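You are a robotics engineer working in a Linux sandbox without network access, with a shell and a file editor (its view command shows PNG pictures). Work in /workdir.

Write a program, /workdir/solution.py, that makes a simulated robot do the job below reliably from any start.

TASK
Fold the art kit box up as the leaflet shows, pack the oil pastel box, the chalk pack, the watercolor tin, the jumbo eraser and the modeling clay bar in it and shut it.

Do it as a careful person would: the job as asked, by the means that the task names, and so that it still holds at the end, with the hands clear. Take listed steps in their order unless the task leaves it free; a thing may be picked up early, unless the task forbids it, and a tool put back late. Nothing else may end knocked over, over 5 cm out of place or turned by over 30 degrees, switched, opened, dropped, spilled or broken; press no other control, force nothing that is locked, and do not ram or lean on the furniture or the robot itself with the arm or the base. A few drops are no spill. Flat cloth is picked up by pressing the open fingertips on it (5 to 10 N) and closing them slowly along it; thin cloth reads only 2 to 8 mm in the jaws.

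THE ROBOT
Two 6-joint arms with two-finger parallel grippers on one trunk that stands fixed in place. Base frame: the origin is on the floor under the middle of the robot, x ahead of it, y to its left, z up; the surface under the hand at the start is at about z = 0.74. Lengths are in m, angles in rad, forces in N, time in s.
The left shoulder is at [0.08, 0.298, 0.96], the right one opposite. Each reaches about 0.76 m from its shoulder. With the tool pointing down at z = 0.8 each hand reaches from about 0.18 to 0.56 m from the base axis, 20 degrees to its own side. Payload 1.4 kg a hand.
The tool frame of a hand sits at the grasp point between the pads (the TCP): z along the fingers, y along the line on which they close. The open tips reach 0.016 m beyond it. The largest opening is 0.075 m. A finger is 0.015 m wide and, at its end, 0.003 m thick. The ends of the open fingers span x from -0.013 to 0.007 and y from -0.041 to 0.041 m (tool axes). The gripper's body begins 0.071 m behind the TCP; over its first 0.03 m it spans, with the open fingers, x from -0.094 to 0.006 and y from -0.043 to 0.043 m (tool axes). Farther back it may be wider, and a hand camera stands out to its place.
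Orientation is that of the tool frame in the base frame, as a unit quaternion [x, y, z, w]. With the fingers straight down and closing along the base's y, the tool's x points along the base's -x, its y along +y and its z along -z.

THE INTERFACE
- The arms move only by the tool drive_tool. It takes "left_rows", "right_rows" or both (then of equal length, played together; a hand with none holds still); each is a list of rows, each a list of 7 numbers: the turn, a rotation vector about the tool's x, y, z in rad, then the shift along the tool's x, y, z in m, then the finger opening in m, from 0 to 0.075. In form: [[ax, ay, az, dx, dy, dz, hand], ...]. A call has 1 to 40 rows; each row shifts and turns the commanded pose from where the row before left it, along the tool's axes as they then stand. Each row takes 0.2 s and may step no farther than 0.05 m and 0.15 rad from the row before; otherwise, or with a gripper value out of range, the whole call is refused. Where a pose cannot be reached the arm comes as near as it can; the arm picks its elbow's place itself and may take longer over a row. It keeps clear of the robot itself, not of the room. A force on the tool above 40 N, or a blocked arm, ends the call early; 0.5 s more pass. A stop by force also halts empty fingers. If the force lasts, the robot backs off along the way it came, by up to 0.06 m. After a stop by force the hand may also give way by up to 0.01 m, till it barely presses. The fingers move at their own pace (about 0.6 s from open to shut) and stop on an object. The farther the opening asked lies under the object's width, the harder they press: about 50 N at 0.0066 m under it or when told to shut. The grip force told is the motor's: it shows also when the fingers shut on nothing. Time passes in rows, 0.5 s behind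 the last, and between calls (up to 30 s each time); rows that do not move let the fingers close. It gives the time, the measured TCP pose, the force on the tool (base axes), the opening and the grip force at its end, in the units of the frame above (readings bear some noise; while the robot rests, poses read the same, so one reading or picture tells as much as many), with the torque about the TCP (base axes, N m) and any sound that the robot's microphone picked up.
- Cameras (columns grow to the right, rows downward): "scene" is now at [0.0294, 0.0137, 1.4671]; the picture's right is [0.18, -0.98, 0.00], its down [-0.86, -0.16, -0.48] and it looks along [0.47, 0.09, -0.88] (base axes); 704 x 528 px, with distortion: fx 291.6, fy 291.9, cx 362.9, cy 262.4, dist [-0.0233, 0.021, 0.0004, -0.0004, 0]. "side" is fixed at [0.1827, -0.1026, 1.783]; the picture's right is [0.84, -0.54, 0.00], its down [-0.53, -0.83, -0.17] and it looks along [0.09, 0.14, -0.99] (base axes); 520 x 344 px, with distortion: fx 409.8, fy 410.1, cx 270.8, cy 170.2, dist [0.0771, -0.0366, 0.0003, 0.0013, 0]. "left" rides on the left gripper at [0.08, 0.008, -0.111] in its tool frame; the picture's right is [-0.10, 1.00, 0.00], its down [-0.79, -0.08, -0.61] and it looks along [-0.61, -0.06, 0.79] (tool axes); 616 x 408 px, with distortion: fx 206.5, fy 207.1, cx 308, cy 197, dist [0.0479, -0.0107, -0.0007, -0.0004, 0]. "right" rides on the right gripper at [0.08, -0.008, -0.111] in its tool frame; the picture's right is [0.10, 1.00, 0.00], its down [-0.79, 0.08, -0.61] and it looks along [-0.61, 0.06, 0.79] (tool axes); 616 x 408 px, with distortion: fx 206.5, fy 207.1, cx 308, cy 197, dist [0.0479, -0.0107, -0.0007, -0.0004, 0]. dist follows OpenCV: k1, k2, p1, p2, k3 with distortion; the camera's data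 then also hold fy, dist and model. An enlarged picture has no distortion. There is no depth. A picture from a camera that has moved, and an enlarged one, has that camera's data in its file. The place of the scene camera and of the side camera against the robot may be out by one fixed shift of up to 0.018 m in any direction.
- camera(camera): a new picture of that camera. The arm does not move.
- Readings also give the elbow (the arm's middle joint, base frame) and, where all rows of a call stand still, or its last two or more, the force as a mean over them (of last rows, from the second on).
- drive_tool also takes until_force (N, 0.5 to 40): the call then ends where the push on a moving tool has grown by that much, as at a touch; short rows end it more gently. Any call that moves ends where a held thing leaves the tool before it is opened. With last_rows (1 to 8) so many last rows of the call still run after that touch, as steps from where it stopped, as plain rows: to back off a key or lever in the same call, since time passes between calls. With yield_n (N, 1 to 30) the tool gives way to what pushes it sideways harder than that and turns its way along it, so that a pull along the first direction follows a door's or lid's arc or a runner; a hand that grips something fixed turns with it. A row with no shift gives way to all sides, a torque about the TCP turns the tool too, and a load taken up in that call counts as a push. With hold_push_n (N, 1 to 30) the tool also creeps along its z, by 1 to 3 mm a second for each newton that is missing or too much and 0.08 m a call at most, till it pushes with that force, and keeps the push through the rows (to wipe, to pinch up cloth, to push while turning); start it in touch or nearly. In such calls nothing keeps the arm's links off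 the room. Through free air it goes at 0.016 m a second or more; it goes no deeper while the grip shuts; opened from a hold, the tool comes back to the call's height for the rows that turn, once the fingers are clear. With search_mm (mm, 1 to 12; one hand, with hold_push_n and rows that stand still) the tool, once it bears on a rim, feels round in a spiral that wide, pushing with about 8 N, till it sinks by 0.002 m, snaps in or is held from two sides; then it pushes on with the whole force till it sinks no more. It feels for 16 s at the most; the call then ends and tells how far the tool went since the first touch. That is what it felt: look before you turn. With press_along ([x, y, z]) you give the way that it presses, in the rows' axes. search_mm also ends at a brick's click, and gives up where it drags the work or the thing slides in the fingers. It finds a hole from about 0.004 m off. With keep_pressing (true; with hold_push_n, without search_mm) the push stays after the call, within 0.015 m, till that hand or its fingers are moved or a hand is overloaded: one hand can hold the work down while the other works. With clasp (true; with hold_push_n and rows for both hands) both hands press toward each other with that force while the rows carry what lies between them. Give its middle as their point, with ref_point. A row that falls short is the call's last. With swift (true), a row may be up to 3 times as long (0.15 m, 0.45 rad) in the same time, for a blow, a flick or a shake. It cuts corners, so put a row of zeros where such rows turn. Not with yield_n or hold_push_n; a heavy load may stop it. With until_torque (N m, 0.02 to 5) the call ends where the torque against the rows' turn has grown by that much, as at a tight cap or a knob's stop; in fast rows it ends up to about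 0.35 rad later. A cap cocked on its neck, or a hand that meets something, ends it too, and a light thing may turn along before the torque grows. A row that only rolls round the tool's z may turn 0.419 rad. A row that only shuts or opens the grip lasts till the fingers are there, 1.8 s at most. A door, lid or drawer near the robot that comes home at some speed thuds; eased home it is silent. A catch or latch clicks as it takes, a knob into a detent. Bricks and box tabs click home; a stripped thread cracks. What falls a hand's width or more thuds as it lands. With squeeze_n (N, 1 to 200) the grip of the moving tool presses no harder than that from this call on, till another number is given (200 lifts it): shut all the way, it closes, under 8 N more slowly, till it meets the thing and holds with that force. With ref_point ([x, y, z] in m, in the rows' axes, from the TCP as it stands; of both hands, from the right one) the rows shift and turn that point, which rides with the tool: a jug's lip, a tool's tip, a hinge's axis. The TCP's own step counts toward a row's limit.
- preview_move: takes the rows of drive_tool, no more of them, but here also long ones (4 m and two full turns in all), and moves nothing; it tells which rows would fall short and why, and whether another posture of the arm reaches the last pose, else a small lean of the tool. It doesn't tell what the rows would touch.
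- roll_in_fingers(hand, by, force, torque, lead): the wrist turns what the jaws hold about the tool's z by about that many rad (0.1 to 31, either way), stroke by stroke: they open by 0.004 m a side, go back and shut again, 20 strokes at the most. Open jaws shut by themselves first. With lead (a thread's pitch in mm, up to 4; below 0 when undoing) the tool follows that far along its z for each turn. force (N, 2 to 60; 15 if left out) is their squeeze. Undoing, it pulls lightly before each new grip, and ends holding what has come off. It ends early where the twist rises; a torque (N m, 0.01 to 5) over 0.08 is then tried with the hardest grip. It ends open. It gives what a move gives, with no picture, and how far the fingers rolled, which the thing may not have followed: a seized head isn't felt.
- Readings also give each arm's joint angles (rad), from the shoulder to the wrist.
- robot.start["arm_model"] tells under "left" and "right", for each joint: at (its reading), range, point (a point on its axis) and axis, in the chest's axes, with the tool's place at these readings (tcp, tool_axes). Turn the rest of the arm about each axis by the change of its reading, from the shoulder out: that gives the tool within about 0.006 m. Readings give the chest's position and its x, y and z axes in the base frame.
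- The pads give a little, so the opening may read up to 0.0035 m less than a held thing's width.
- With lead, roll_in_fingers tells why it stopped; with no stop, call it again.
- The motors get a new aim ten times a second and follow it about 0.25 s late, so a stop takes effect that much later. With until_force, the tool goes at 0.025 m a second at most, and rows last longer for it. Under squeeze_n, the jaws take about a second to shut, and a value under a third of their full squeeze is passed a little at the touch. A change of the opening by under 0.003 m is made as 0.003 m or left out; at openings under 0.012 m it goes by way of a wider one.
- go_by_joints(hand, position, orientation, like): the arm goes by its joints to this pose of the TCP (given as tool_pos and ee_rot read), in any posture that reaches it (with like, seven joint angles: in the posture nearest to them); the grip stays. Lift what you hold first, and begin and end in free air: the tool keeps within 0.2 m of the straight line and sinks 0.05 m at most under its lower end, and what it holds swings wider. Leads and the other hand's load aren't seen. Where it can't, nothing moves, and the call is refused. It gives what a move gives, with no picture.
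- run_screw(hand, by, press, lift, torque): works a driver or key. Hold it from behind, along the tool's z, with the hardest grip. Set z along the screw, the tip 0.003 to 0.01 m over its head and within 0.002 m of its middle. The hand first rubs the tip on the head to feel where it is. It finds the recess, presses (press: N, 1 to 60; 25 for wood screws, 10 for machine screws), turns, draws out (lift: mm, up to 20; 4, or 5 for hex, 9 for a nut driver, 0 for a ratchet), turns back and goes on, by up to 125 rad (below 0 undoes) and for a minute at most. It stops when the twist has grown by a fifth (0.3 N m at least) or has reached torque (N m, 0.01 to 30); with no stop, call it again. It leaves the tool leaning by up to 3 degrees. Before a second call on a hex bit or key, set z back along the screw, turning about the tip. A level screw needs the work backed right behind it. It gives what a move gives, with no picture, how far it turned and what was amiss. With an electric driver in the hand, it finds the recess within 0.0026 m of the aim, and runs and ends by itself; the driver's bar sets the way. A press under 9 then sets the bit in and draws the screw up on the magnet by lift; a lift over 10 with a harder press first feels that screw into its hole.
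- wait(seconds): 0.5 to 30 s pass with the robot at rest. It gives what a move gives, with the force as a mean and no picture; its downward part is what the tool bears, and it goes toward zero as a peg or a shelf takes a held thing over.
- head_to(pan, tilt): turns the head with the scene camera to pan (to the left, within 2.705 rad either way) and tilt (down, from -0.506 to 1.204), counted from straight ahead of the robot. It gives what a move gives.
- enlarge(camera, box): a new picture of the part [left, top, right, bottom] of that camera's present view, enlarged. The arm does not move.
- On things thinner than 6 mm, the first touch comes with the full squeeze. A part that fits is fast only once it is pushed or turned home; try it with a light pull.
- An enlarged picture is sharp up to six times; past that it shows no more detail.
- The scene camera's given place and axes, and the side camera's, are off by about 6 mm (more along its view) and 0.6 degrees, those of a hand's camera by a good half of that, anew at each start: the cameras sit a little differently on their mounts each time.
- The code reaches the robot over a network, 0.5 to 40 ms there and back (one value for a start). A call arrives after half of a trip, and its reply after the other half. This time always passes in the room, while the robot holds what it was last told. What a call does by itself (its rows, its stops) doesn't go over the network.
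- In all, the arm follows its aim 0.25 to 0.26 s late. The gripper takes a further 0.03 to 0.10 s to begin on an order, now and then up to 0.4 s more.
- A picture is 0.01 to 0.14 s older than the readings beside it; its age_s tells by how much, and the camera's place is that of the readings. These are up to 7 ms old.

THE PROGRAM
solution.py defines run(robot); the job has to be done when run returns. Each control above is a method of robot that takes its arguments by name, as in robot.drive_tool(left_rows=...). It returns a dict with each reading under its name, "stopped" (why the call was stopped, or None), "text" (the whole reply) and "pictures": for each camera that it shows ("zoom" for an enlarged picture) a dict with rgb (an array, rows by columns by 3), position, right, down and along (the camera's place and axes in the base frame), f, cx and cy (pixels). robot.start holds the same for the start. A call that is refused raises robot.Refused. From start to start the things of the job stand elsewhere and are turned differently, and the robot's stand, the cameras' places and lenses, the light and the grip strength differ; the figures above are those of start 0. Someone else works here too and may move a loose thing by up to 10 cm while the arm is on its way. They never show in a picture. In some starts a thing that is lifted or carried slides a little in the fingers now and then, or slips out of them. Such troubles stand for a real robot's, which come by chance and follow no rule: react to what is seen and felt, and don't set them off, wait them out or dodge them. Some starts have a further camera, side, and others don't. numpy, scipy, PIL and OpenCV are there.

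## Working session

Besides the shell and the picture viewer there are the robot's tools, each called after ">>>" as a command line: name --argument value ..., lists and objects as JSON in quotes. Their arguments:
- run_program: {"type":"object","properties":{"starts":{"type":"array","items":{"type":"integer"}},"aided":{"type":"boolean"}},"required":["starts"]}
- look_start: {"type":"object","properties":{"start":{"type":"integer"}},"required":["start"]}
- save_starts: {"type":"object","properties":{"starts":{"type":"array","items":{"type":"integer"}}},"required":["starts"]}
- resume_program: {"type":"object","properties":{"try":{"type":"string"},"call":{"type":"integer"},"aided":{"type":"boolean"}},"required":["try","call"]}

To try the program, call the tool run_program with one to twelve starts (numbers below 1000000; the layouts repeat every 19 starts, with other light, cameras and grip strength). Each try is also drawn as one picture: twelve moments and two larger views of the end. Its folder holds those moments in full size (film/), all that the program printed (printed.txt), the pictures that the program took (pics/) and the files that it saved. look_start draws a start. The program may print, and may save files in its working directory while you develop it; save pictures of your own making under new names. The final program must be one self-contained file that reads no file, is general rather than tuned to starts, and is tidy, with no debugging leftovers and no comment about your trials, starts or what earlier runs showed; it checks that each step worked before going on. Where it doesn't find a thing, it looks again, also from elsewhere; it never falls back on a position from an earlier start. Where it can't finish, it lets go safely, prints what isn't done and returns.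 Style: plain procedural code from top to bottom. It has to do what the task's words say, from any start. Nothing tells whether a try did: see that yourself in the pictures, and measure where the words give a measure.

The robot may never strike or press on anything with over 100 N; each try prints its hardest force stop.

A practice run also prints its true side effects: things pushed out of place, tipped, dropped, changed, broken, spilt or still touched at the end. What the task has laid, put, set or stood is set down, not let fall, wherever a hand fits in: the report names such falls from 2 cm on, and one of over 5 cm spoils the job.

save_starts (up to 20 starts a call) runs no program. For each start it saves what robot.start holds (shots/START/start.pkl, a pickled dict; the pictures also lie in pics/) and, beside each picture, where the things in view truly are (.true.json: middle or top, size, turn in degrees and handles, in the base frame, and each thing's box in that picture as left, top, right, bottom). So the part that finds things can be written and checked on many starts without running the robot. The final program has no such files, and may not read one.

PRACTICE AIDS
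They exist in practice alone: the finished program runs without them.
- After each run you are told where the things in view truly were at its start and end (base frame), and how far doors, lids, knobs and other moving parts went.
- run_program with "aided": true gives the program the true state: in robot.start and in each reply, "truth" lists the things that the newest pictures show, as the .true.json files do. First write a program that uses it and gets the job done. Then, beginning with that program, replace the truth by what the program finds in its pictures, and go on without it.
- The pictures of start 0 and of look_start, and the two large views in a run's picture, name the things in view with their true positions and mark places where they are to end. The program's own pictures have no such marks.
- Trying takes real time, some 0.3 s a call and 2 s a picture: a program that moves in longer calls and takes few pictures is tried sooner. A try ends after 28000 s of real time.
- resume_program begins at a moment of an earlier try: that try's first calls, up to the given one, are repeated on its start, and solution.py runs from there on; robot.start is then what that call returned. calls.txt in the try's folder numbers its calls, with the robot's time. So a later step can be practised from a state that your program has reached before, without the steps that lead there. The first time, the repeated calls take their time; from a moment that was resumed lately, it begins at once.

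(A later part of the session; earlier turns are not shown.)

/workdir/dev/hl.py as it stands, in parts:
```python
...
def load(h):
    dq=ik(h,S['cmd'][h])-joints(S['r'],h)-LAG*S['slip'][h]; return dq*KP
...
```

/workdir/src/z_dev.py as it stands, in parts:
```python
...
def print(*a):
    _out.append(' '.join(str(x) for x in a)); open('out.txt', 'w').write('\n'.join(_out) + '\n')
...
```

```bash
cd /workdir && cat src/e_fold.py && cat src/x2.py && cat src/z_dev.py
```

```text
# ---------------------------------------------------------------- folding

def pad(point, out, along, lean, slant, yaw=0, w=75, force=(0, 0, 0)):
    """The pad of the finger on the side `out` at a point. The tool's x lies about along `along`;
    the wrist leans by `lean` toward `out` and by `slant` toward `along`."""
    out, along = swing(yaw, out, along), swing(yaw, along, -out)
    down = swing(slant, -Z, -along)
    R = axes(swing(lean, down, -out), swing(slant, along, -Z))
    return stop(point, R, w, force, np.sign(R[:, 1] @ out))


def press_on(hand, spot, R, force):
    """Set the shut fingers gently on a spot and lean on it."""
    spot = spot + S['floor'][hand] * Z
    move(hand, *[stop(spot + z * Z, R) for z in (9, 6.5, 4, 1.5, -1)], stop(spot, R, force=force))
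    return lambda f: stop(spot, R, force=f)


def stroke(ways, spots, force, step=30):
    """Of these ways (cost, hand, stops) take the best, while the other hand holds the box on one of the spots."""
    cost, hand, stops, spot, R, gap = choose(ways, spots, force, box_cloud(S['angles']))
    print('plan', round(cost, 2), hand, ints(in_box(carry(stops['near'][0]['T'], TIP))), (S['box'][:3, :3].T @ stops['near'][0]['T'][:3, [0, 2]]).T.round(2).tolist(), spot, R[:, [0, 2]].T.round(2).tolist(), round(gap, 3))
    holder = OTHER[hand]
    travel({hand: stops['near'][0], holder: stop(spot + 12 * Z, R)})
    hold = press_on(holder, spot, R, force * Z)
    if 'land' in stops:
        move(hand, *stops['land'], step=3)
    go({hand: stops['push'], holder: [hold(force * Z), hold(force)]}, step); st('push')
    for part in np.array_split(stops['fold'], S.get('parts', 1)):
        move(hand, *part, step=step); st('fold')
    go({hand: stops['leave'], holder: [hold(force * [0.5, 0.5, 1]), hold(force * Z)]})
    move(holder, hold(0 * Z), raised(hold(0 * Z), 10)); st('off')


def lift_ways(out, hinge, length, places, radial, tangential, top):
    """Ways to catch the edge of a flat panel with the tip of a pad and bend it up by `top` degrees."""
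    def stops(hand, along, place, slant):
        def at(angle, force=(0, 0, 0), off=0, up=0):
            point = (hinge + off) * out + place * np.cross(Z, out) + length * swing(angle, out)
            return pad(point + (up + S['floor'][hand]) * Z, out, along, 6, slant, 12 * np.sign(slant), 75, force)

        def pushing(angle, share=1):
            return at(angle, share * (min(0.2 + angle / 18, 1) * tangential * swing(angle + 90, out)
                                      - radial * swing(angle, out)))

        return dict(near=[at(0, off=9, up=12)], land=[at(0, off=9, up=-1.5)],
                    push=[at(0, -2 * Z, off=3, up=-1), at(0, -2 * Z - radial * out, up=-1)],
                    fold=[pushing(a) for a in np.linspace(0, top, 8)[1:]],
                    leave=[pushing(0.7 * top, 0.4), at(top / 2), at(top / 2, off=10)])

    return [(abs(slant - 4) / 25 + abs(place) / 100, hand, stops(hand, s * np.cross(Z, out), place, slant))
            for hand in HANDS for s in (1, -1) for place in places for slant in (8, 15, -8)]


def side_stops(hand, out, along, v, slant, now):
    """A pad catches the edge of a side wall, which stands at `now` degrees, and folds it well past upright."""
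    edge = 52.6
    height = edge * np.sin(np.radians(now))
    depth = min(height, 18)

    def at(angle, force=(0, 0, 0), off=0, up=0, w=75):
        radius = edge - depth * (angle > 90)
        point = (SIDE_U + off) * out + v * V + radius * swing(angle, out) - depth * (angle <= 90) * Z
        return pad(point + (up + S['floor'][hand]) * Z, out, along, 6, slant, 12 * np.sign(slant), w, force)

    def pushing(angle, radial, tangential, w=75):
        return at(angle, tangential * swing(angle + 90, out) - radial * swing(angle, out), w=w)

    down = 2 * Z * (height <= depth)
    return dict(near=[at(now, off=9, up=12)], land=[at(now, off=9, up=-1.5)],
                push=[at(now, -down, off=3, up=-1), at(now, -down / 2 - 5 * out, up=-1)],
                fold=[pushing(a, np.clip(5 / np.tan(np.radians(a)), 1.5, 8), min(1 + (a - now) / 4, 5.3),
                              np.interp(a, [75, 120], [75, 30])) for a in np.r_[now + 8:124:12, 135]],
                leave=[pushing(105, 0, 2, 35), at(70, w=45), at(65, off=15, up=5, w=45)])


def floor_spots(out, depths, widths=(-30, 0, 30)):
    """Spots on the box's floor, so far toward `out`; the farther, the better."""
    return [(*(d * out + w * np.cross(Z, out) + CARD * Z), (max(depths) - d) / 200 + abs(w) / 100)
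            for d in depths for w in widths]


def fold_side(side):
    out, now = U if side == 'far' else -U, S['angles'][side]
    if now < 5:
        stroke(lift_ways(out, SIDE_U, 52.6, (-35, 0, 35), 9.5, 5.5, 42), floor_spots(out, (-20, 5, 30)), 5.5 * out - 18 * Z)
    else:
        stroke([(abs(slant - 4) / 25 + abs(v) / 100, hand, side_stops(hand, out, along, v, slant, now))
                for hand in HANDS for along in (V, -V) for v in (-35, 0, 35) for slant in (8, 16, 24, -8, -16)],
               floor_spots(out, (-70, -45, -20)), 3 * out - 14 * Z)


def ear_stops(out, end, along, lean, slant, roll):
    """The inner finger sweeps the ear round its crease, then both pinch it against its wall."""
    R = axes(swing(lean, swing(slant, -Z, -along), -out), swing(roll, swing(slant, along, -Z), out))
    slope = np.tan(np.radians(lean))
    middle, outside = 109 + 30 * slope, 154 + 24 * max(-slope, 0)
    lead = 5 + 20 * np.tan(np.radians(45 - slant)) if along @ end > 0 else 6

    def at(u, v, z, w, push=0, angle=0):
        return stop(u * out + (v + lead) * end + z * Z, R, w, push * swing(angle, -out, -end))

    return dict(near=[at(outside, 126, 65, 6)], push=[at(outside, 126, 26, 6), at(142, 126, 26, 12)],
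                fold=[at(126, 126, 30, 28, 1.8), at(116, 121, 32, 50, 1.8, 25), at(113, 108, 33, 66, 1.6, 50),
                      at(113, 92, 33, 72, 1.5, 80), at(112, 75, 32, 68, 1.5, 90), at(middle, 58, 31, 55, 1.2, 90),
                      at(middle, 48, 30, 35, 0.6, 90)] + [at(middle, 48, 30, 17)] * 3,
                leave=[at(middle, 58, 30, 55), at(111, 80, 32, 70), at(112, 102, 34, 72), at(112, 106, 78, 72)])


def fold_ear(side, which):
    out, end = U if side == 'far' else -U, V if which == 'front' else -V
    stroke([(abs(lean - 5) / 20 + abs(roll) / 25 + abs(tilt - (25 if s > 0 else 5)) / 20, hand,
             ear_stops(out, end, s * end, lean, s * tilt, roll))
            for hand in HANDS for s in (1, -1) for lean in (0, -10, 10, -20, 20) for tilt in (25, 15, 35, 5, -5)
            for roll in (0, -15, 15)],
           [(*(u * out + v * end + CARD * Z), np.hypot(u, v) / 150) for u in (-50, 0) for v in (-50, -10)], -12 * Z, 15)


def inner_wall(u, front, top, inner, radius):
    """A point on the inner wall, so far from its crease."""
    return (u * U + FRONT_V * V + CARD / 2 * Z + WALL * swing(front, V) + 6.4 * swing(front + top, V)
            + radius * swing(front + top + inner, V))


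def crease_stops(hand, along, u, slant):
    """A pad on the edge of the inner wall buckles the crease at the top of the front wall, which stays low."""
    now = [S['angles'][name] for name in ('front', 'top', 'inner')]
    height = inner_wall(u, *now, 50.2)[2] - CARD / 2
    depth = min(height, 12)

    def at(front, top, inner, force=(0, 0), off=0, up=0):
        past = front + top + inner > 90
        point = inner_wall(u, front, top, inner, 50.2 - depth * past) - (depth + CARD / 2) * (not past) * Z
        return pad(point + off * V + (up + S['floor'][hand]) * Z, V, along, 4, slant, 12 * np.sign(slant), 75, [0, *force])

    down = -2 * (height <= depth)
    folds = [(14, 8, 7, (-5, 1.5)), (22, 13, 12, (-7, -0.5)), (25, 28, 13, (-7, -2)), (26, 45, 13, (-5.5, -2)),
             (27, 62, 12, (-4.5, -1.5)), (28, 82, 11, (-4, -1.3))]
    return dict(near=[at(*now, off=9, up=12)], land=[at(*now, off=9, up=-1.5)],
                push=[at(*now, (0, down), 3, -1), at(*now, (-4, down / 2), 0, -1)],
                fold=[at(*fold) for fold in folds if sum(fold[:3]) > sum(now) + 5],
                leave=[at(20, 55, 8, (-2, 0)), at(10, 35, 2, off=8), at(10, 35, 2, off=12, up=25)])


def raise_stops(hand, along, u, slant):
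    """A pad against the creased top of the front wall stands that wall up."""
    now = [S['angles'][name] for name in ('front', 'top', 'inner')]
    outside = max(inner_wall(u, *now, r)[1] for r in (0, 53)) + 10

    def at(v, z, force=(0, 0, 0)):
        return pad([u, v, z + S['floor'][hand]], V, along, 5, slant, 0, 75, force)

    def pushing(angle, inward):
        _, v, z = inner_wall(u, angle, 0, 0, -6.4)
        return at(v + 1.5 + 15 / np.tan(np.radians(angle)) * (angle > 85), max(z - 17, 3), max(2 - angle / 30, 0) * Z - inward * V)

    first = max(now[0] + 8, 22)
    low = max(WALL * np.sin(np.radians(first)) - 15.5, 3)
    return dict(near=[at(outside, 45)], push=[at(outside, low), at(outside - 15, low, -V)],
                fold=[pushing(first, 5), pushing(first, 9), pushing(first, 9)]
                + [pushing(a, np.interp(a, [40, 70], [9, 6.5])) for a in np.linspace(first, 82, 7)[1:]],
                leave=[pushing(62, 3), pushing(45, 0), at(146, 40), at(150, 100)])


def roll_stops(hand, along, u, slant):
    """One finger takes the inner wall up, over and down; the other backs the front wall; then both pinch."""
    def at(front, top, inner, lean, w, force=(0, 0), off=0):
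        angle = front + top + inner
        point = inner_wall(u, front, top, inner, 50) - 14 * swing(max(angle, 101 - lean), V) + off * V
        point += (4.5 if angle < 130 else 1.5) * swing(max(angle, 90 - lean) - 90, V)
        return pad(point + S['floor'][hand] * Z, -V, along, -lean, slant, 0, w, [0, *force])

    now = [S['angles'][name] for name in ('front', 'top', 'inner')]
    folds = [(52, 48, 3, 25, 10, (-0.7, -0.2)), (66, 56, 5, 25, 30, (-1.2, -0.9)), (78, 66, 7, 25, 50, (-1.2, -2)),
             (84, 80, 10, 24, 58, (-0.5, -4)), (89, 92, 13, 20, 57, (-1, -6.5)), (90, 95, 28, 14, 50, (-2, -6)),
             (90, 95, 48, 7, 39, (-3, -4)), (90, 92, 70, 0, 23, (-3, -1.5))]
    R = S['box'][:3, :3].T @ pad(0 * Z, -V, along, 0, slant)['T'][:3, :3]
    pinch, free = stop([u, 88.4, 21], R, 3, -2 * Z), stop([u, 88.4, 21], R, 30)
    return dict(near=[raised(at(*now, 25, 0, off=15), 25)], push=[at(*now, 25, 0, off=15), at(*now, 25, 0)],
                fold=[at(*fold) for fold in folds if sum(fold[:3]) > sum(now) + 5] + [pinch] * 4,
                leave=[free, free, raised(free, 55), raised(free, 90)])


def fold_front():
    if S['angles']['front'] + S['angles']['top'] / 2 < 3:
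        stroke(lift_ways(V, FRONT_V, 109.7, (-25, 0, 25), 6, 3, 42), floor_spots(V, (-20, 5, 30)), 3 * V - 18 * Z)
    elif S['angles']['top'] < 22:
        stroke([(abs(slant - 4) / 25 + abs(u) / 60, hand, crease_stops(hand, along, u, slant))
                for hand in HANDS for along in (U, -U) for u in (-25, 0, 25) for slant in (8, 16, -8, -16)],
               floor_spots(V, (-50, -25, 0)), 3.5 * V - 18 * Z, 15)
    elif S['angles']['front'] < 30:
        stroke([(abs(slant) / 20 + abs(u) / 60, hand, raise_stops(hand, along, u, slant))
                for hand in HANDS for along in (U, -U) for u in (-25, 0, 25) for slant in (0, 10, -10, 20, -20)],
               floor_spots(V, (-60, -40, -20)), 3 * V - 18 * Z, 15)
    else:
        stroke([(abs(slant) / 20 + abs(u) / 60, hand, roll_stops(hand, along, u, slant))
                for hand in HANDS for along in (U, -U) for u in (-25, 0, 25) for slant in (0, 10, -10, 20, -20)],
               floor_spots(V, (-60, -40, -20)), 2 * V - 18 * Z, 15)
def main():
    known(far=70, near=69, far_front=83, near_front=83, far_back=84, near_back=90, front=11, top=42, inner=1)
    S['parts'] = 3
    fold_front(); assume(front=40, top=42, inner=1)
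    S['parts'] = 7
    if S['angles']['front'] > 30: fold_front()
    travel({h: parked(h) for h in HANDS}); true_look(); zoom('side'); zoom('scene')

# ================================================================ DEV ONLY
import pickle, time
np.set_printoptions(precision=3, suppress=True, linewidth=200)
LOG = []; _out = []
def print(*a):
    _out.append(' '.join(str(x) for x in a)); open('out.txt', 'w').write('\n'.join(_out) + '\n')
NAMES = {'left side': 'far', 'right side': 'near', 'left front ear': 'far front', 'right front ear': 'near front', 'left back ear': 'far back',
         'right back ear': 'near back', 'front wall': 'front', 'wall top': 'top', 'inner wall': 'inner', 'back wall': 'back', 'lid': 'lid',
         'left lid wing': 'far wing', 'right lid wing': 'near wing', 'lid flap': 'flap'}
TRUTH = {}; TRUE = {n: 0 for n in NAMES.values()}
def note(name, r, kw):
    for t in r.get('truth') or []:
        n = t['name'].replace('art kit box ', ''); TRUTH[n] = t
        if n in NAMES and not S.get('mock'): TRUE[NAMES[n]] = t['now']
    LOG.append(dict(name=name, kw=kw, told={h: T.copy() for h, T in S.get('told', {}).items()}, r={k: v for k, v in r.items() if k != 'pictures'}))
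    odd = [l for l in r.get('text', '').split('\n') if any(w in l for w in ('sound', 'click', 'thud', 'heard', 'out of reach', 'left the tool'))]
    if odd and name != 'start': print('   !', len(LOG) - 1, [l[:150] for l in odd])
_call = call
def call(name, **kw):
    r = _call(name, **kw); note(name, r, kw); return r
def true_box():
    if 'mockbox' in S: return S['mockbox']
    t = TRUTH['art kit box']; a = [np.radians(t['yaw'] - 180)]
    T = {t['name'].replace('art kit box ', ''): t for t in LOG[-1]['r'].get('truth') or []}
    if 'right side' in T: a.append(np.arctan2(-T['right side']['axis'][0], T['right side']['axis'][1]))
    if 'front wall' in T: a.append(np.arctan2(T['front wall']['axis'][1], T['front wall']['axis'][0]))
    return pose(turn(2, np.angle(np.exp(1j * np.array(a)).sum())), [*t['centre'][:2], 0.74])
def true_look(cam='side'):
    call('camera', camera=cam); S['box'] = true_box(); S['angles'] = dict(TRUE)
def felt(h):
    q = joints_for(h, read_pose(h)); tau = STIFFNESS * (joints_for(h, S['told'][h]) - q - LAG * S['slip'][h])
    pts, ax, T = chain(h, q); J = np.cross(ax, carry(T, S['aim'][h]['at']) - pts); W = 1 / (STIFFNESS * LAG)
    return S['box'][:3, :3].T @ np.linalg.lstsq(J * W[:, None], tau * W, rcond=None)[0]
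def ints(a): return '[' + ' '.join(f'{x:.0f}' for x in a) + ']'
def st(tag, hands=HANDS):
    r = S['reading']; s = f"{len(LOG)-1} {tag}"
    for h in hands:
        d = S['aim'][h]; c = in_box(carry(d['T'], d['at']))
        if np.abs(c[:2]).max() < 380 and c[2] < 180 or len(hands) == 1:
            s += f" |{h[0]} {ints(fingertip(h))} e{ints(fingertip(h) - c)} F{ints(felt(h))} w{r[h + '_gripper_width'] * 1000:.0f}"
    T = {t['name'].replace('art kit box ', ''): t for t in LOG[-1]['r'].get('truth') or []}; b = T.get('art kit box')
    if b: s += f" |box {ints(in_box(b['centre']))} {b['yaw'] - 180:.0f} {b['tilt']}"
    seen = S.setdefault('seen', {}); ch = {NAMES[n]: t['now'] for n, t in T.items() if n in NAMES and abs(t['now'] - seen.get(NAMES[n], 0)) > 0.9}; seen.update(ch)
    print(s, ' '.join(f"{n.replace(' ', '_')}={a:.0f}" for n, a in ch.items()))
def bp():
    P = true_box(); return f"box {P[0,3]:.3f} {P[1,3]:.3f} {np.degrees(np.arctan2(P[1,0], P[0,0])):.0f} " + ' '.join(f"{n.replace(' ', '_')}={a:.0f}" for n, a in TRUE.items() if abs(a) > 0.9)
def resync(h):
    start_from_reading(h); C = S['told'][h]
    call('go_by_joints', hand=h, position=C[:3, 3].tolist(), orientation=Rotation.from_matrix(C[:3, :3]).as_quat().tolist(), like=np.insert(joints_for(h, C), 2, 0).tolist())
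def dev_begin(robot):
    S.update(robot=robot, reading=robot.start, told={}, aim={}, slip={}); note('start', robot.start, {})
    S['offset'] = {'right': np.radians([0.84, -1.54, 0.95, -2.16, 1.28, 0.8]), 'left': np.radians([-0.6, -1.26, 0.94, -1.12, -0.98, 0.21])}
    S['sag'] = {'right': np.radians([0, 0.11, 0.13, 0.47, 0, 0]), 'left': np.radians([0, 0.09, 0.08, 0.59, 0, 0])}
    S['floor'] = {'left': 0, 'right': -3.5}
    for h in HANDS: start_from_reading(h)
    if robot.start['time'] > 1:
        for h in HANDS: resync(h)
    else: call('head_to', pan=-0.2, tilt=1.15)
    true_look()
def project(p, P):
    d = np.asarray(P, float) - p['position']; z = d @ p['along']; x = d @ p['right'] / z; y = d @ p['down'] / z
    return np.stack([p['cx'] + p['f'] * x, p['cy'] + p.get('fy', p['f']) * y], -1)
def zoom(cam, P=(0, 0, 20), half=0.2):
    p = S.get(cam) if cam == 'side' or cam == 'scene' else None
    p = S[cam] = p or call('camera', camera=cam)['pictures'][cam]; P = in_room(P); u, v = project(p, P)
    w = half * p['f'] / ((P - p['position']) @ p['along']); H, W = p['rgb'].shape[:2]; h = w * H / W
    u = np.clip(u, w, W - w); v = np.clip(v, h, H - h)
    return call('enlarge', camera=cam, box=[int(u - w), int(v - h), int(u + w), int(v + h)])
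def run(robot):
    if type(robot).__name__ == 'Mock': MOCK(robot)
    dev_begin(robot)
    try: main()
    except Trouble as e: print('TROUBLE', len(LOG) - 1, e)
    print(bp()); pickle.dump(LOG, open('log.pkl', 'wb'))
def MOCK(robot):
    S['mock'] = True
def assume(**k):
    if S.get('mock'): TRUE.update({n.replace('_', ' '): a for n, a in k.items()})
    S['angles'] = dict(TRUE); S['box'] = true_box()
def known(**k):
    for n, a in k.items():
        n = n.replace('_', ' ')
        if S.get('mock') or n not in {NAMES.get(t) for t in TRUTH}: TRUE[n] = a
    S['angles'] = dict(TRUE)
```

```bash
cd /workdir && cat src/a_arm.py && cat dev/o.sh dev/zooms.sh dev/lg.py dev/mock.py && ls runs | tail -5 && ls runs/052_start9
```

```text
import numpy as np
from scipy.spatial import cKDTree
from scipy.spatial.distance import cdist
from scipy.spatial.transform import Rotation

# ---------------------------------------------------------------- the arms

HANDS = ('left', 'right')
OTHER = {'left': 'right', 'right': 'left'}
SIGN = {'left': np.array([-1, 1, 1, 1, -1, -1.]), 'right': np.ones(6)}
ROOT = {'left': np.array([0.06, 0.3, 0.96]), 'right': np.array([0.06, -0.3, 0.96])}
LOW = np.array([-2.583, -1.536, 0.035, -1.536, 0.035, -2.059])
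HIGH = np.array([3.019, 2.059, 3.054, 1.536, 3.107, 2.059])
WRIST_TO_TCP = np.array([0.044, 0, 0.1663])
STIFFNESS = np.array([80, 80, 80, 10, 10.5, 10])            # of the joints' drives, N m / rad
FLEX = np.radians([0.05, 0.05, 0.06, 0.4, 0.4, 0.4])        # give beyond the encoders, rad / N m
LAG = np.radians([0.32, 0.8, 0.55, 0.45, 0.45, 0.42])       # by which friction holds a joint back
TIP = np.array([0.001, 0, 0.016])                           # end of the shut fingers, tool axes
U, V, Z = np.eye(3)

# Balls that fill an arm: link (0 tool, 1 wrist, 2 forearm, 3 upper arm), middle and radius in mm, and
# 1 if there is a mirrored twin, 2 if both ride on the fingers.
BALLS = np.array([
    (0, 4, 4, 14, 5, 2), (0, 3, 2, -15, 6, 2), (0, 6, 6, -35, 9, 2), (0, -33, -1, -32, 11, 2),
    (0, -99, 7, -65, 6, 2), (0, 8, 19, -59, 5, 2), (0, -91, 44, -70, 7, 1), (0, -45, 51, -70, 10, 1),
    (0, 0, 46, -67, 5, 1), (0, -44, 0, -100, 26, 0), (0, -46, 0, -159, 36, 0), (0, 92, 0, -122, 17, 0),
    (0, 52, 0, -113, 15, 0), (1, -2, 0, 14, 53, 0), (1, 14, 0, 68, 29, 0), (1, -74, 0, 85, 30, 0),
    (1, -68, 0, 53, 36, 0), (1, -84, 19, 79, 18, 1), (1, -40, 17, 99, 18, 1), (1, -39, 14, 23, 22, 1),
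    (2, -68, 18, 228, 35, 1), (2, -58, 0, 180, 40, 0), (2, -60, 0, 120, 37, 0), (2, -58, 0, 60, 40, 0),
    (2, -40, 0, 5, 48, 0), (2, -2, 0, 6, 66, 0), (3, 0, 0, 170, 48, 0), (3, 0, 0, 90, 48, 0)], float)
MIRROR = np.r_[np.ones(len(BALLS)), -np.ones((BALLS[:, 5] > 0).sum())]
BALLS = np.r_[BALLS, BALLS[BALLS[:, 5] > 0]]
RADII = BALLS[:, 4] / 1000


def turn(axis, angle):
    """Rotation matrices about a coordinate axis (0, 1 or 2)."""
    c, s = np.cos(angle), np.sin(angle)
    i, j = (axis + 1) % 3, (axis + 2) % 3
    R = np.zeros(np.shape(angle) + (3, 3))
    R[..., axis, axis] = 1
    R[..., i, i] = R[..., j, j] = c
    R[..., i, j], R[..., j, i] = -s, s
    return R


def pose(R, p):
    T = np.zeros(np.shape(R)[:-2] + (4, 4))
    T[..., :3, :3], T[..., :3, 3], T[..., 3, 3] = R, p, 1
    return T


def carry(T, p):
    """Points p, given in the frame T, in the frame that T is given in."""
    return (T[..., :3, :3] @ np.asarray(p, float)[..., None])[..., 0] + T[..., :3, 3]


def unit(v):
    return np.asarray(v, float) / np.linalg.norm(v, axis=-1, keepdims=True)


def swing(degrees, start, toward=Z):
    """The direction `start`, turned by so many degrees toward another, square to it."""
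    a = np.radians(degrees)
    return np.cos(a) * np.asarray(start, float) + np.sin(a) * np.asarray(toward, float)


def heading(degrees):
    return swing(degrees, U, V)


def axes(z, x):
    """Tool axes with the fingers along z and x as near to the given one as can be."""
    z = unit(z)
    y = unit(np.cross(z, x))
    return np.stack([np.cross(y, z), y, np.broadcast_to(z, y.shape)], -1)


def chain(hand, q):
    """For joint angles q: a point on each joint's axis, the axes, and the tool's pose."""
    a = q * SIGN[hand]
    R1 = turn(2, a[..., 0])
    R2 = R1 @ turn(1, a[..., 1])
    R3 = R2 @ turn(1, a[..., 2])
    R4 = R3 @ turn(1, a[..., 3])
    R5 = R4 @ turn(0, SIGN[hand][4] * (q[..., 4] - np.pi / 2))
    R6 = R5 @ turn(2, a[..., 5])
    shoulder = ROOT[hand] + R1 @ [0.02, 0, 0]
    elbow = shoulder + R2 @ [0, 0, 0.264]
    bend = elbow + R3 @ [-0.06, 0, 0.245]
    wrist = bend + R4 @ [0, 0, 0.074]
    points = np.stack([ROOT[hand] + 0 * wrist, shoulder, elbow, bend, wrist, wrist], -2)
    lines = np.stack([R1[..., 2], R1[..., 1], R1[..., 1], R1[..., 1], R4[..., 0], R5[..., 2]], -2)
    return points, lines * SIGN[hand][:, None], pose(R6, wrist + R6 @ WRIST_TO_TCP)


def tool_at(hand, q):
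    return chain(hand, q)[2]


def joints_for(hand, T):
    """Joint angles, elbow up, for tool poses T; the arm is straight where it cannot reach."""
    R = T[..., :3, :3]
    w = T[..., :3, 3] - R @ WRIST_TO_TCP - ROOT[hand]
    yaw = np.arctan2(w[..., 1], w[..., 0])
    M = turn(2, -yaw) @ R
    pitch = np.arctan2(M[..., 0, 2], M[..., 2, 2]) % (2 * np.pi)
    r = np.hypot(w[..., 0], w[..., 1]) - 0.02 - 0.074 * np.sin(pitch)
    z = w[..., 2] - 0.074 * np.cos(pitch)
    upper, fore = 0.264, np.hypot(0.245, 0.06)
    b = np.arccos(np.clip((r * r + z * z - upper ** 2 - fore ** 2) / (2 * upper * fore), -1, 1))
    q2 = np.arctan2(r, z) - np.arctan2(fore * np.sin(b), upper + fore * np.cos(b))
    q3 = b + np.arctan2(0.06, 0.245)
    q = np.stack([yaw, q2, q3, pitch - q2 - q3, -np.arcsin(np.clip(M[..., 1, 2], -1, 1)),
                  np.arctan2(M[..., 1, 0], M[..., 1, 1])], -1)
    return q * SIGN[hand] + [0, 0, 0, 0, np.pi / 2, 0]


def margin(q):
    """How far (rad) the joints are from their limits and from a straight arm."""
    return np.minimum(np.minimum(q - LOW, HIGH - q).min(-1), (q[..., 2] - 0.39) / 2)


def weight_torques(hand, q):
    points, lines, T = chain(hand, q)
    middles = np.stack([(points[..., k, :] + points[..., k + 1, :]) / 2 for k in (1, 2, 3, 4)]
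                       + [carry(T, [-0.044, 0, -0.09])], -2)
    masses = np.array([1.24, 0.85, 0.46, 0.35, 0.65]) * (np.arange(6)[:, None] <= np.arange(1, 6))
    moments = np.cross(middles[..., None, :, :] - points[..., None, :], -9.81 * Z)
    return np.einsum('jk,...jki,...ji->...j', masses, moments, lines)


def push_torques(hand, q, at, force):
    points, lines, T = chain(hand, q)
    return (np.cross(lines, carry(T, at)[..., None, :] - points) * force[..., None, :]).sum(-1)


def balls(hand, q, opening):
    """Middles of the balls that fill the arm."""
    points, _, T = chain(hand, q)
    R1, pitch = turn(2, SIGN[hand][0] * q[..., 0]), np.cumsum(q[..., 1:4], -1)
    links = np.stack([T] + [pose(R1 @ turn(1, pitch[..., k - 1]), points[..., k, :]) for k in (3, 2, 1)], -3)
    c = np.broadcast_to(BALLS[:, 1:4] / 1000, q.shape[:-1] + (len(BALLS), 3)).copy()
    c[..., 1] = (c[..., 1] + (BALLS[:, 5] == 2) * np.asarray(opening)[..., None] / 2) * MIRROR
    return carry(links[..., BALLS[:, 0].astype(int), :, :], c)


def trunk_gap(c):
    """Room between an arm's balls and the robot's own stand."""
    dx, dz = c[..., 0] - 0.165, c[..., 2] - 0.872
    return (np.where((dx > 0) & (dz > 0), np.hypot(dx, dz), np.maximum(dx, dz)) - RADII).min(-1)


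def arm_gap(a, b):
    """Room between each arm posture in a and all of the other arm's postures in b."""
    d = cdist(a.reshape(-1, 3), b.reshape(-1, 3)) - np.tile(RADII, len(b))
    return (d.min(1).reshape(len(a), -1) - RADII).min(1) + 0.008

#!/bin/bash
cd /workdir; d=$(ls -dt runs/*|head -1); echo $d; cut -c1-${1:-230} $d/out.txt
#!/bin/bash
cd /workdir; d=$(ls -dt runs/*|head -1); python3 - <<EOT
import sys, glob; sys.path.insert(0,'dev'); from viz import *
z=sorted(glob.glob('$d/pics/*_zoom.png'))[-${1:-4}:]; montage(z,'/tmp/m.png',cols=${2:-2},w=${3:-620}); print(z)
EOT
import pickle, sys, glob, os, numpy as np
np.set_printoptions(precision=3, suppress=True, linewidth=200)
d = sorted(glob.glob('/workdir/runs/*'), key=os.path.getmtime)[-1] if len(sys.argv) < 4 else sys.argv[3]
L = pickle.load(open(d + '/log.pkl', 'rb'))
for i in range(int(sys.argv[1]), min(int(sys.argv[2]) + 1, len(L))):
    e = L[i]; r = e['r']; kw = e['kw']
    print(i, e['name'], {k: (len(v) if 'rows' in k else v) for k, v in kw.items()}, 't', r.get('time'), r.get('stopped'))
    for h in ('left', 'right'):
        if h + '_tool_pos' in r: print('    ', h[0], np.array(r[h + '_tool_pos']), 'F', r[h + '_force'], 'q', np.array(r[h + '_joint angles']), 'w', r[h + '_gripper_width'])
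"""dry run: perfect tracking, reports joint-limit trouble"""
import sys, pickle, runpy, os, json, glob; sys.path.insert(0,'/workdir/dev')
from kin import *
exec(open('/workdir/dev/guard.py').read())
class Refused(Exception): pass
class Mock:
    Refused=Refused
    def __init__(s,start):
        s.start=start; s.r={k:v for k,v in start.items() if k!='pictures'}; s.T={h:read(start,h) for h in SIGN}; s.n=0; s.t=0
    def reply(s,**k):
        s.n+=1; r=dict(s.r); r['time']=round(s.t,1); r['text']=''; r['stopped']=None; r['pictures']={}
        for h in SIGN:
            r[h+'_tool_pos']=list(s.T[h][:3,3]); r[h+'_ee_rot']=list(Rot.from_matrix(s.T[h][:3,:3]).as_quat()); q=ik(h,s.T[h])
            if q is not None: r[h+'_joint angles']=list(np.insert(q,2,0))
        r.update(k)
        if hasattr(s,'G'): s.G(r)
        return r
    def drive_tool(s,left_rows=None,right_rows=None,**k):
        bad={}
        for i in range(len(left_rows or right_rows)):
            for h,rows in (('left',left_rows),('right',right_rows)):
                if not rows: continue
                a=rows[i]; s.T[h]=s.T[h]@pose(Rot.from_rotvec(a[:3]).as_matrix(),a[3:6]); s.r[h+'_gripper_width']=a[6]
                if margin(h,s.T[h])<0.005: bad[h+' LIMIT']=(ik(h,s.T[h]),s.T[h][:3,3])
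                elif body_gap(h,s.T[h],a[6])<0.006: bad[h+' BODY']=min(bad.get(h+' BODY',1),round(body_gap(h,s.T[h],a[6]),3))
            if all(ik(h,s.T[h]) is not None for h in SIGN):
                g=arm_gap(s.T['left'],s.r['left_gripper_width'],s.T['right'],s.r['right_gripper_width'])
                if g<0.008: bad['ARMS']=min(bad.get('ARMS',1),round(g,3))
        if bad: sys.stdout.write(f'call {s.n+1} {bad}\n')
        s.t+=0.2*len(left_rows or right_rows)+0.5
        return s.reply()
    def go_by_joints(s,hand,position,orientation,**k):
        s.T[hand]=pose(Rot.from_quat(orientation).as_matrix(),position); return s.reply()
    def camera(s,camera): return s.reply(pictures={camera:s.start['pictures'][camera]})
    def enlarge(s,camera,box): return s.reply(pictures={'zoom':s.start['pictures'][camera]})
    def preview_move(s,**k): return {'text':''}
    def head_to(s,**k): return s.reply()
    def wait(s,**k): return s.reply()
if __name__=='__main__':
    st=pickle.load(open(f'/workdir/shots/{sys.argv[1]}/start.pkl','rb'))
    st['truth']=[t for f in glob.glob(f'/workdir/shots/*/pics/*.true.json')+glob.glob(f'/workdir/shots/{sys.argv[1]}/pics/*.true.json') for t in json.load(open(f))['things']]
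    if len(sys.argv)>3:
        log=pickle.load(open(sys.argv[2]+'/log.pkl','rb')); st.update([e for e in log[:int(sys.argv[3])+1] if 'left_tool_pos' in e['r']][-1]['r'])
    os.makedirs('/tmp/mock',exist_ok=True); os.chdir('/tmp/mock'); m=Mock(st)
    runpy.run_path('/workdir/solution.py')['run'](m); print('mock ok',m.n,'calls',round(m.t),'s'); os.system('grep -E \'plan|TROUBLE\' out.txt | head -20')
048_start9
049_start9
050_start9
051_start9
052_start9
calls.txt
film
film.png
log.pkl
out.txt
pics
printed.txt
solution.py
```

```bash
cd /workdir && cat runs/052_start9/out.txt | cut -c1-220; tail -40 runs/052_start9/calls.txt | cut -c1-100; cat runs/052_start9/printed.txt | tail -30 | cut -c1-300; ls shots/9/pics
```

```text
plan 0.96 left [-25 151 48] [[-1.0, 0.0, 0.0], [0.0, -0.09, -1.0]] [  0. -40.   3.] [[-1.0, 0.0, 0.0], [0.0, 0.41, -0.91]] 0.022
6 push |l [-28 168 4] e[-3 -5 -0] F[0 -0 1] w75 |r [-1 -38 3] e[-1 2 4] F[-0 3 -18] w0 |box [0 0 1] -8 0 top=42 front=11 inner=1 near_front=84 far_back=80 near_back=91 far_front=82 far=71
7 fold |l [-24 142 13] e[1 -1 9] F[0 -9 -2] w75 |r [-1 -38 3] e[-1 2 4] F[-0 3 -19] w0 |box [0 0 1] -8 0 front=17 top=64 inner=3
8 fold |l [-24 129 35] e[1 3 8] F[-0 -9 -2] w75 |r [-1 -38 3] e[-1 2 4] F[-0 3 -19] w0 |box [0 0 1] -8 0 top=46 front=43 inner=2
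9 fold |l [-23 92 49] e[2 -9 12] F[-1 -6 -2] w75 |r [-1 -38 3] e[-1 2 4] F[-0 3 -19] w0 |box [0 0 1] -8 0 top=39 front=89 near_front=99 far_front=98 near=69
11 off |l [-26 152 98] e[-1 2 -2] F[0 -0 1] w75 |r [-3 -40 10] e[-3 -0 1] F[0 0 -1] w0 |box [0 0 1] -8 0 front=42 near_front=84
plan 1.02 left [0 157 103] [[-0.98, -0.0, -0.17], [0.16, -0.42, -0.89]] [  0. -20.   3.] [[-0.5, 0.86, 0.12], [0.0, 0.14, -0.99]] 0.026
14 push |l [-0 143 76] e[-0 1 -2] F[0 -0 -0] w0 |r [1 -21 4] e[1 -1 4] F[-0 2 -18] w0 |box [0 0 1] -8 0 far_front=82
15 fold |l [-0 92 87] e[-0 -0 -0] F[-0 -1 -1] w30 |r [1 -21 4] e[1 -1 4] F[-0 2 -19] w0 |box [0 0 1] -8 0 top=53 front=66
16 fold |l [0 50 71] e[0 -5 10] F[1 -1 -6] w58 |r [1 -21 4] e[1 -1 4] F[-0 2 -18] w0 |box [0 0 1] -8 0 top=66 inner=6 front=88 far_front=112 near_front=114 far=74
17 fold |l [-0 40 64] e[-0 -15 29] F[2 -3 -14] w50 |r [1 -21 3] e[1 -1 4] F[-0 2 -18] w0 |box [0 0 1] -8 0 inner=10 front=96 far_front=128 near_front=130 far=79
TROUBLE 18 stopped: stopped in row 2 (right hand): the force on the tool passed its limit at 40 N (the readings are from after the stop); the commanded pose is now the measured one
box 0.391 -0.128 -8 far=75 near=69 far_front=123 near_front=123 far_back=80 near_back=90 front=92 top=67 inner=5
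173 251.6 s drive_tool
174 251.6 s preview_move
175 252.5 s drive_tool
176 252.5 s preview_move
177 254.0 s drive_tool
178 254.0 s preview_move
179 256.0 s drive_tool
180 256.7 s go_by_joints
181 257.4 s go_by_joints
182 257.4 s camera
183 258.3 s preview_move
184 260.6 s drive_tool
185 260.6 s preview_move
186 263.4 s drive_tool
187 263.4 s preview_move
188 264.9 s drive_tool
189 264.9 s preview_move
190 266.6 s drive_tool
191 266.6 s preview_move
192 267.8 s drive_tool
193 267.8 s preview_move
194 268.9 s drive_tool
195 268.9 s preview_move
196 271.0 s drive_tool
197 271.0 s preview_move
198 273.0 s drive_tool
199 273.8 s preview_move
200 277.9 s drive_tool
201 277.9 s preview_move
202 280.6 s drive_tool
203 280.7 s preview_move
204 281.8 s drive_tool
205 281.8 s preview_move
206 283.1 s drive_tool
207 283.1 s preview_move
208 284.4 s drive_tool
209 284.4 s preview_move
210 285.9 s drive_tool
211 285.9 s preview_move
212 286.8 s drive_tool
000_left.json
000_left.png
000_left.true.json
000_right.json
000_right.png
000_right.true.json
000_scene.json
000_scene.png
000_scene.true.json
000_side.json
000_side.png
000_side.true.json
```

View /workdir/runs/052_start9/film.png

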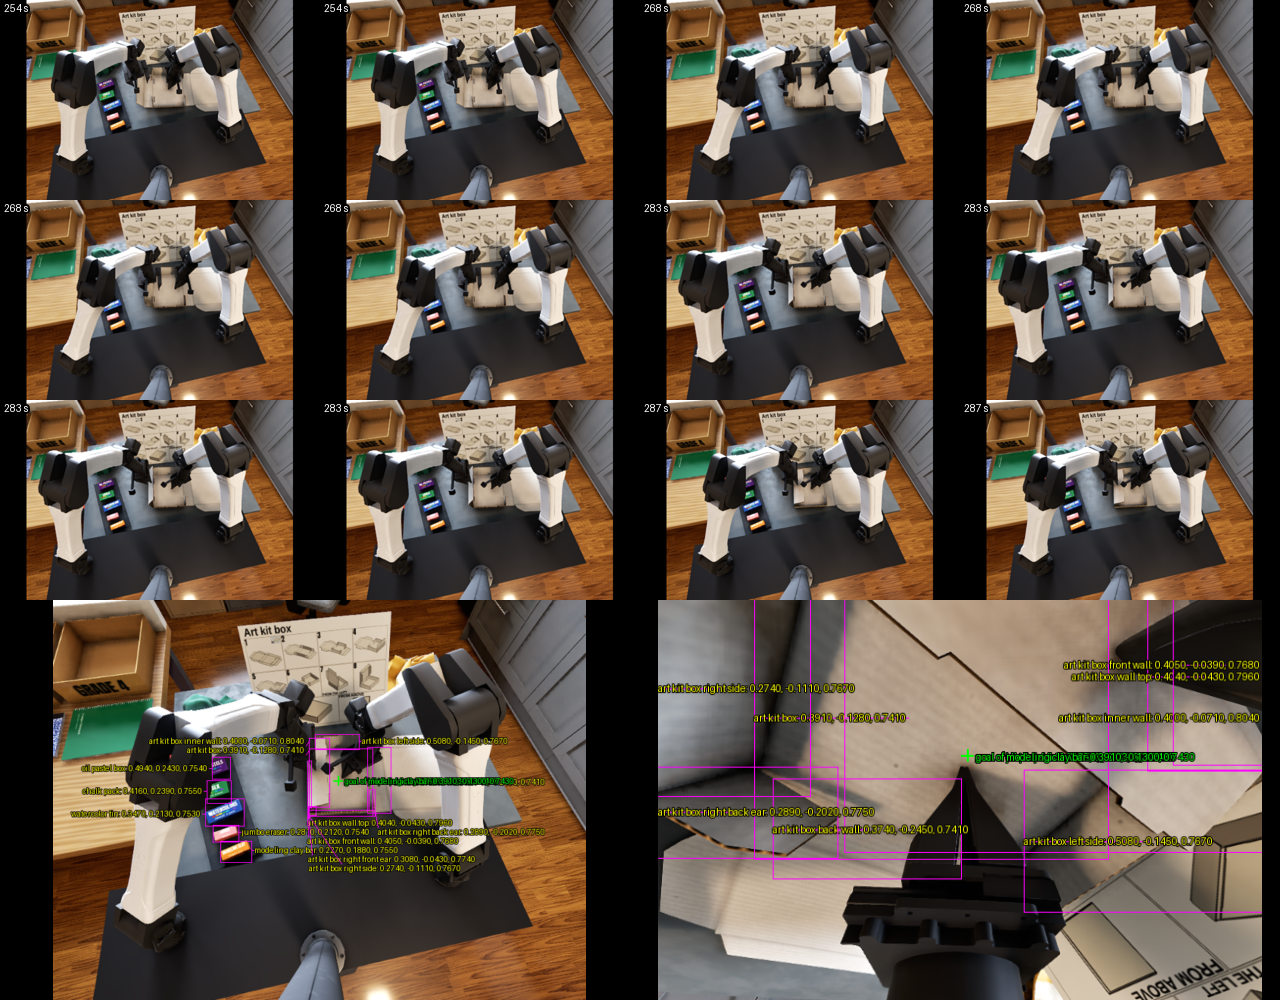

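```bash
cd /workdir && python3 - <<'EOT'
import json
for t in json.load(open('shots/9/pics/000_side.true.json'))['things']:
    if 'art kit' in t['name']: print({k:v for k,v in t.items() if k not in ('box',)})
EOT
cat src/x3.py src/x4.py; cat runs/048_start9/out.txt | cut -c1-200 | head -24
```

```text
{'name': 'art kit box', 'centre': [0.394, -0.123, 0.741], 'size': [0.223, 0.183, 0.003], 'yaw': 172.0, 'tilt': 0, 'foot_top_z': [0.74, 0.743]}
{'name': 'art kit box inside', 'top': [0.394, -0.125, 0.743], 'size': [0.196, 0.146], 'yaw': 172.0}
{'name': 'art kit box right side', 'centre': [0.257, -0.105, 0.741], 'moves': 'turns', 'axis': [0.13, 0.99, 0.0], 'pivot': [0.284, -0.108, 0.741], 'now': 0.0, 'shut_open': [90.0, 0.0]}
{'name': 'art kit box right front ear', 'centre': [0.273, 0.012, 0.741], 'handles': [[0.28, 0.034, 0.741]], 'moves': 'turns', 'axis': [0.99, -0.13, 0.0], 'pivot': [0.268, -0.017, 0.741], 'now': -0.0, 'shut_open': [90.0, 0.0]}
{'name': 'art kit box front wall', 'centre': [0.41, -0.006, 0.741], 'moves': 'turns', 'axis': [0.99, -0.13, 0.0], 'pivot': [0.406, -0.032, 0.741], 'now': -0.0, 'shut_open': [90.0, 0.0]}
{'name': 'art kit box wall top', 'centre': [0.414, 0.024, 0.741], 'moves': 'turns', 'axis': [0.99, -0.13, 0.0], 'pivot': [0.413, 0.02, 0.741], 'now': -0.0, 'shut_open': [90.0, 0.0]}
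{'name': 'art kit box right back ear', 'centre': [0.242, -0.221, 0.741], 'handles': [[0.243, -0.244, 0.741]], 'moves': 'turns', 'axis': [-0.99, 0.13, 0.0], 'pivot': [0.245, -0.192, 0.741], 'now': 0.0, 'shut_open': [90.0, 0.0]}
{'name': 'art kit box inner wall', 'centre': [0.418, 0.053, 0.741], 'handles': [[0.42, 0.071, 0.741]], 'moves': 'turns', 'axis': [0.99, -0.13, 0.0], 'pivot': [0.414, 0.027, 0.741], 'now': -0.0, 'shut_open': [90.0, 0.0]}
{'name': 'art kit box back wall', 'centre': [0.378, -0.24, 0.741], 'moves': 'turns', 'axis': [-0.99, 0.13, 0.0], 'pivot': [0.382, -0.214, 0.741], 'now': -0.0, 'shut_open': [90.0, 0.0]}
{'name': 'art kit box left front ear', 'centre': [0.546, -0.025, 0.741], 'handles': [[0.539, -0.001, 0.741]], 'moves': 'turns', 'axis': [0.99, -0.13, 0.0], 'pivot': [0.543, -0.054, 0.741], 'now': -0.0, 'shut_open': [90.0, 0.0]}
def main():
    rng = np.random.default_rng(1); data = []
    travel({h: parked(h) for h in HANDS})
    def sample(h, c):
        while True:
            z = swing(rng.uniform(0, 48), -Z, heading(rng.uniform(0, 360)))
            T = pose(axes(z, heading(rng.uniform(0, 360))), c + rng.normal(0, [0.05, 0.05, 0.035]))
            q = joints_for(h, T)
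            if margin(q) > 0.12 and trunk_gap(balls(h, q, 0.075)) > 0.03: return T
    t0 = time.time()
    while len(data) < 1200 and time.time() - t0 < 400:
        c = np.array([rng.uniform(0.33, 0.46), rng.uniform(-0.2, 0.0), 0.77]); d = heading(rng.uniform(-20, 200)) * rng.uniform(0.03, 0.12)
        w = {h: rng.choice([0, 0.075, 0.03]) for h in HANDS}
        T = {'left': sample('left', c + d), 'right': sample('right', c - d)}
        Q = {h: np.linspace(joints_for(h, S['told'][h]), joints_for(h, T[h]), 200) for h in HANDS}
        C = {h: balls(h, Q[h], w[h]) for h in HANDS}
        if min(trunk_gap(C[h]).min() for h in HANDS) < 0.02: continue
        g = (np.linalg.norm(C['left'][:, :, None] - C['right'][:, None], axis=-1) - RADII - RADII[:, None]).min((1, 2)) + 0.008
        if g.min() > 0.045: continue
        a = np.argmax(g < 0.045)
        if a < 165: continue
        idx = np.linspace(0, a, 5)[1:] / 199
        q = {h: Q[h][0] + idx[:, None] * (Q[h][-1] - Q[h][0]) for h in HANDS}
        h = HANDS[rng.integers(2)]; o = OTHER[h]; d = np.linalg.norm(C[h][a][:, None] - C[o][a], axis=-1) - RADII - RADII[:, None]
        i, j = np.unravel_index(d.argmin(), d.shape); way = unit(unit(C[o][a][j] - C[h][a][i]) + rng.normal(0, 0.3, 3))
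        Tm = np.array([pose(np.eye(3), way * 0.012 * k) @ tool_at(h, q[h][-1]) for k in range(1, 8)]); qm = joints_for(h, Tm)
        if margin(qm).min() < 0.05 or trunk_gap(balls(h, qm, w[h])).min() < 0.015: continue
        q[h] = np.r_[q[h], qm]; q[o] = np.r_[q[o], [q[o][-1]] * 7]; idx = np.arange(11)
        try: t = S['robot'].preview_move(**{h + '_rows': rows_for(list(tool_at(h, q[h])), np.full(len(idx), w[h]), S['told'][h]) for h in HANDS})['text']
        except Exception as e: t = 'ERR ' + str(e)
        data.append((q, w, t, h))
    pickle.dump(data, open('guard.pkl', 'wb')); print(len(data), time.time() - t0)
def trial_stops(hand, out, along, v, slant, yaw, lean, radial, top=16):
    edge = 52.6
    def at(angle, force=(0, 0, 0), off=0, up=0, w=75):
        point = (SIDE_U + off) * out + v * V + edge * swing(angle, out)
        return pad(point + (up + S['floor'][hand]) * Z, out, along, lean, slant, yaw, w, force)
    def pushing(angle, radial, tangential):
        return at(angle, tangential * swing(angle + 90, out) - radial * swing(angle, out))
    down = 2 * Z
    return dict(near=[at(0, off=9, up=12)], land=[at(0, off=9, up=-1.5)],
        push=[at(0, -down, off=3, up=-1), at(0, -down - radial * out, up=-1)],
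        fold=[pushing(a, radial, min(1 + a / 3.3, 6.5)) for a in np.linspace(0, top, 4)[1:]],
        leave=[pushing(8, radial / 2, 1), at(10, up=8), at(10, off=9, up=8)])
def main():
    TRUE['far'] = 71; S['angles'] = dict(TRUE)
    out = -U; hand = 'left'; holder = 'right'
    force = 6 * out - 18 * Z
    for slant, yaw, lean in ((-8, -12, 6), (8, 12, 6), (0, 0, 6), (-8, -12, 14), (0, 0, 14), (-8, 0, 8), (8, 0, 8), (-4, -25, 8)):
        S['box'] = true_box()
        ways = []
        for v in (0, 35):
            stops = trial_stops(hand, out, V, v, slant, yaw, lean, 9)
            ways.append((v / 100, hand, stops['land'] + stops['push'][1:] + stops['fold'][-1:], v))
        spots = [(*(u * out + v * V + CARD * Z), (30 - u) / 200 + abs(v) / 100) for u in (-20, 5, 30) for v in (-30, 0, 30)]
        try: cost, hand, v, spot, R, gap = choose(ways, spots, force, box_cloud(S['angles']))
        except Trouble: print('no plan', slant, yaw, lean); continue
        print('plan', slant, yaw, lean, 'v', v, spot, round(cost, 2))
        travel({hand: trial_stops(hand, out, V, v, slant, yaw, lean, 9)['near'][0], holder: stop(spot + 12 * Z, R)})
        press_on(holder, spot, R, force * Z); P = dict(S['aim'][holder]); B = S['box'][:3, :3]; hold = lambda f: dict(P, f=B @ f)
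        for radial in (9, 7, 5):
            S['box'] = true_box(); stops = trial_stops(hand, out, V, v, slant, yaw, lean, radial)
            f = force * [radial / 12, 1, 1]
            move(hand, *stops['land'], step=3)
            go({hand: stops['push'], holder: [hold(force * Z), hold(f)]}); a = ints(fingertip(hand)) + ints(felt(hand))
            move(hand, *stops['fold']); print('  ', radial, a, ints(fingertip(hand)), ints(felt(hand)), 'near', TRUE['near'], 'box', ints(in_box(true_box()[:3, 3])))
            go({hand: stops['leave'], holder: [hold(f * [0.5, 0.5, 1]), hold(force * Z)]})
        move(holder, hold(0 * Z), raised(hold(0 * Z), 10))
plan near front 0.58 left [[-0.0, 0.91, -0.42], [0.0, -0.42, -0.91]] [  0. -10.   3.] [[-0.5, -0.87, 0.0], [-0.12, 0.07, -0.99]] 0.03
6 pushed |l [-110 130 33] e[6 -3 1] F[1 -0 -0] w50 |r [-1 -9 2] e[-1 1 2] F[-0 0 -13] w0 |box [-0 -0 1] -8 0 near_front=48 far=70 near=85 far_back=-1 near_back=-1
7 swept |l [-103 98 39] e[10 -7 6] F[-0 -1 -1] w72 |r [-1 -9 2] e[-1 1 2] F[-0 0 -13] w0 |box [-0 -0 1] -8 0 near_front=88 near=82
8 pinched |l [-112 64 33] e[-3 3 3] F[1 -1 -3] w16 |r [-1 -9 2] e[-1 1 2] F[-0 0 -13] w0 |box [-0 -0 1] -8 0 near_front=159 near=84
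9 left |l [-114 120 77] e[-2 2 -1] F[-0 0 1] w72 |r [-1 -9 2] e[-1 1 2] F[-0 0 -13] w0 |box [-0 -0 1] -8 0 near_front=84 near=69
plan far front 1.66 left [[0.0, 0.91, -0.42], [0.34, -0.4, -0.85]] [  0. -10.   3.] [[-0.93, 0.3, 0.21], [-0.14, 0.24, -0.96]] 0.026
13 pushed |l [118 138 35] e[2 4 3] F[-1 -2 -1] w50 |r [-0 -11 4] e[-0 -1 4] F[-0 0 -13] w0 |box [0 0 1] -8 0 far_front=35 far=93
14 swept |l [112 100 39] e[-1 -5 6] F[1 -2 -2] w72 |r [-1 -10 4] e[-1 -0 4] F[-0 0 -13] w0 |box [0 0 1] -8 0 far_front=98 far=89
15 pinched |l [117 71 45] e[19 11 15] F[-1 -2 -2] w18 |r [-1 -10 4] e[-1 -0 4] F[-0 0 -13] w0 |box [0 0 1] -8 0 far_front=157 far=78
16 left |l [110 120 74] e[-2 2 -4] F[-0 0 1] w72 |r [-1 -10 4] e[-1 -0 4] F[-0 0 -13] w0 |box [0 0 1] -8 0 far_front=82 far=70
plan near back 1.96 right [[-0.0, -0.91, -0.42], [-0.34, 0.4, -0.85]] [ 0. 10.  3.] [[-0.99, -0.03, -0.13], [0.14, -0.24, -0.96]] 0.022
20 pushed |l [1 8 4] e[1 -2 1] F[-0 1 -11] w0 |r [-119 -130 32] e[-3 3 0] F[2 -0 1] w50 |box [0 0 1] -8 0 near_back=51 near=92
21 swept |l [1 8 4] e[1 -2 1] F[-0 1 -11] w0 |r [-110 -99 32] e[3 5 -1] F[0 0 1] w72 |box [0 0 1] -8 0 near_back=101 near=91
22 pinched |l [1 8 4] e[1 -2 1] F[-0 1 -11] w0 |r [-115 -68 31] e[-16 -8 1] F[2 1 -1] w16 |box [0 0 1] -8 0 near_back=171 near=92
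23 left |l [1 8 4] e[1 -2 1] F[-0 1 -11] w0 |r [-113 -118 78] e[-1 0 0] F[0 -0 1] w72 |box [0 0 1] -8 0 near_back=91 near=69
plan far back 0.92 right [[0.0, 1.0, 0.09], [-0.0, 0.09, -1.0]] [ 0. 10.  3.] [[0.18, 0.95, -0.27], [-0.0, -0.28, -0.96]] 0.022
28 pushed |l [-3 8 6] e[-3 -2 3] F[0 0 -12] w0 |r [109 -127 27] e[-7 0 -5] F[-1 0 2] w50 |box [0 0 1] -8 0 far_back=45 far=86
29 swept |l [-3 8 6] e[-3 -2 3] F[0 0 -12] w0 |r [109 -96 30] e[-4 2 -3] F[0 1 1] w72 |box [0 0 1] -8 0 far_back=83 far=76
30 pinched |l [-3 8 6] e[-3 -2 3] F[0 0 -12] w0 |r [115 -58 31] e[6 -4 1] F[-1 1 0] w18 |box [0 0 1] -8 0 far_back=161 far=78
31 left |l [-3 8 6] e[-3 -2 3] F[0 0 -12] w0 |r [111 -114 77] e[-1 -2 -1] F[0 0 0] w72 |box [0 0 1] -8 0 far_back=84 far=71
box 0.395 -0.122 -8 far=71 near=69 far_front=82 near_front=84 far_back=84 near_back=91
```

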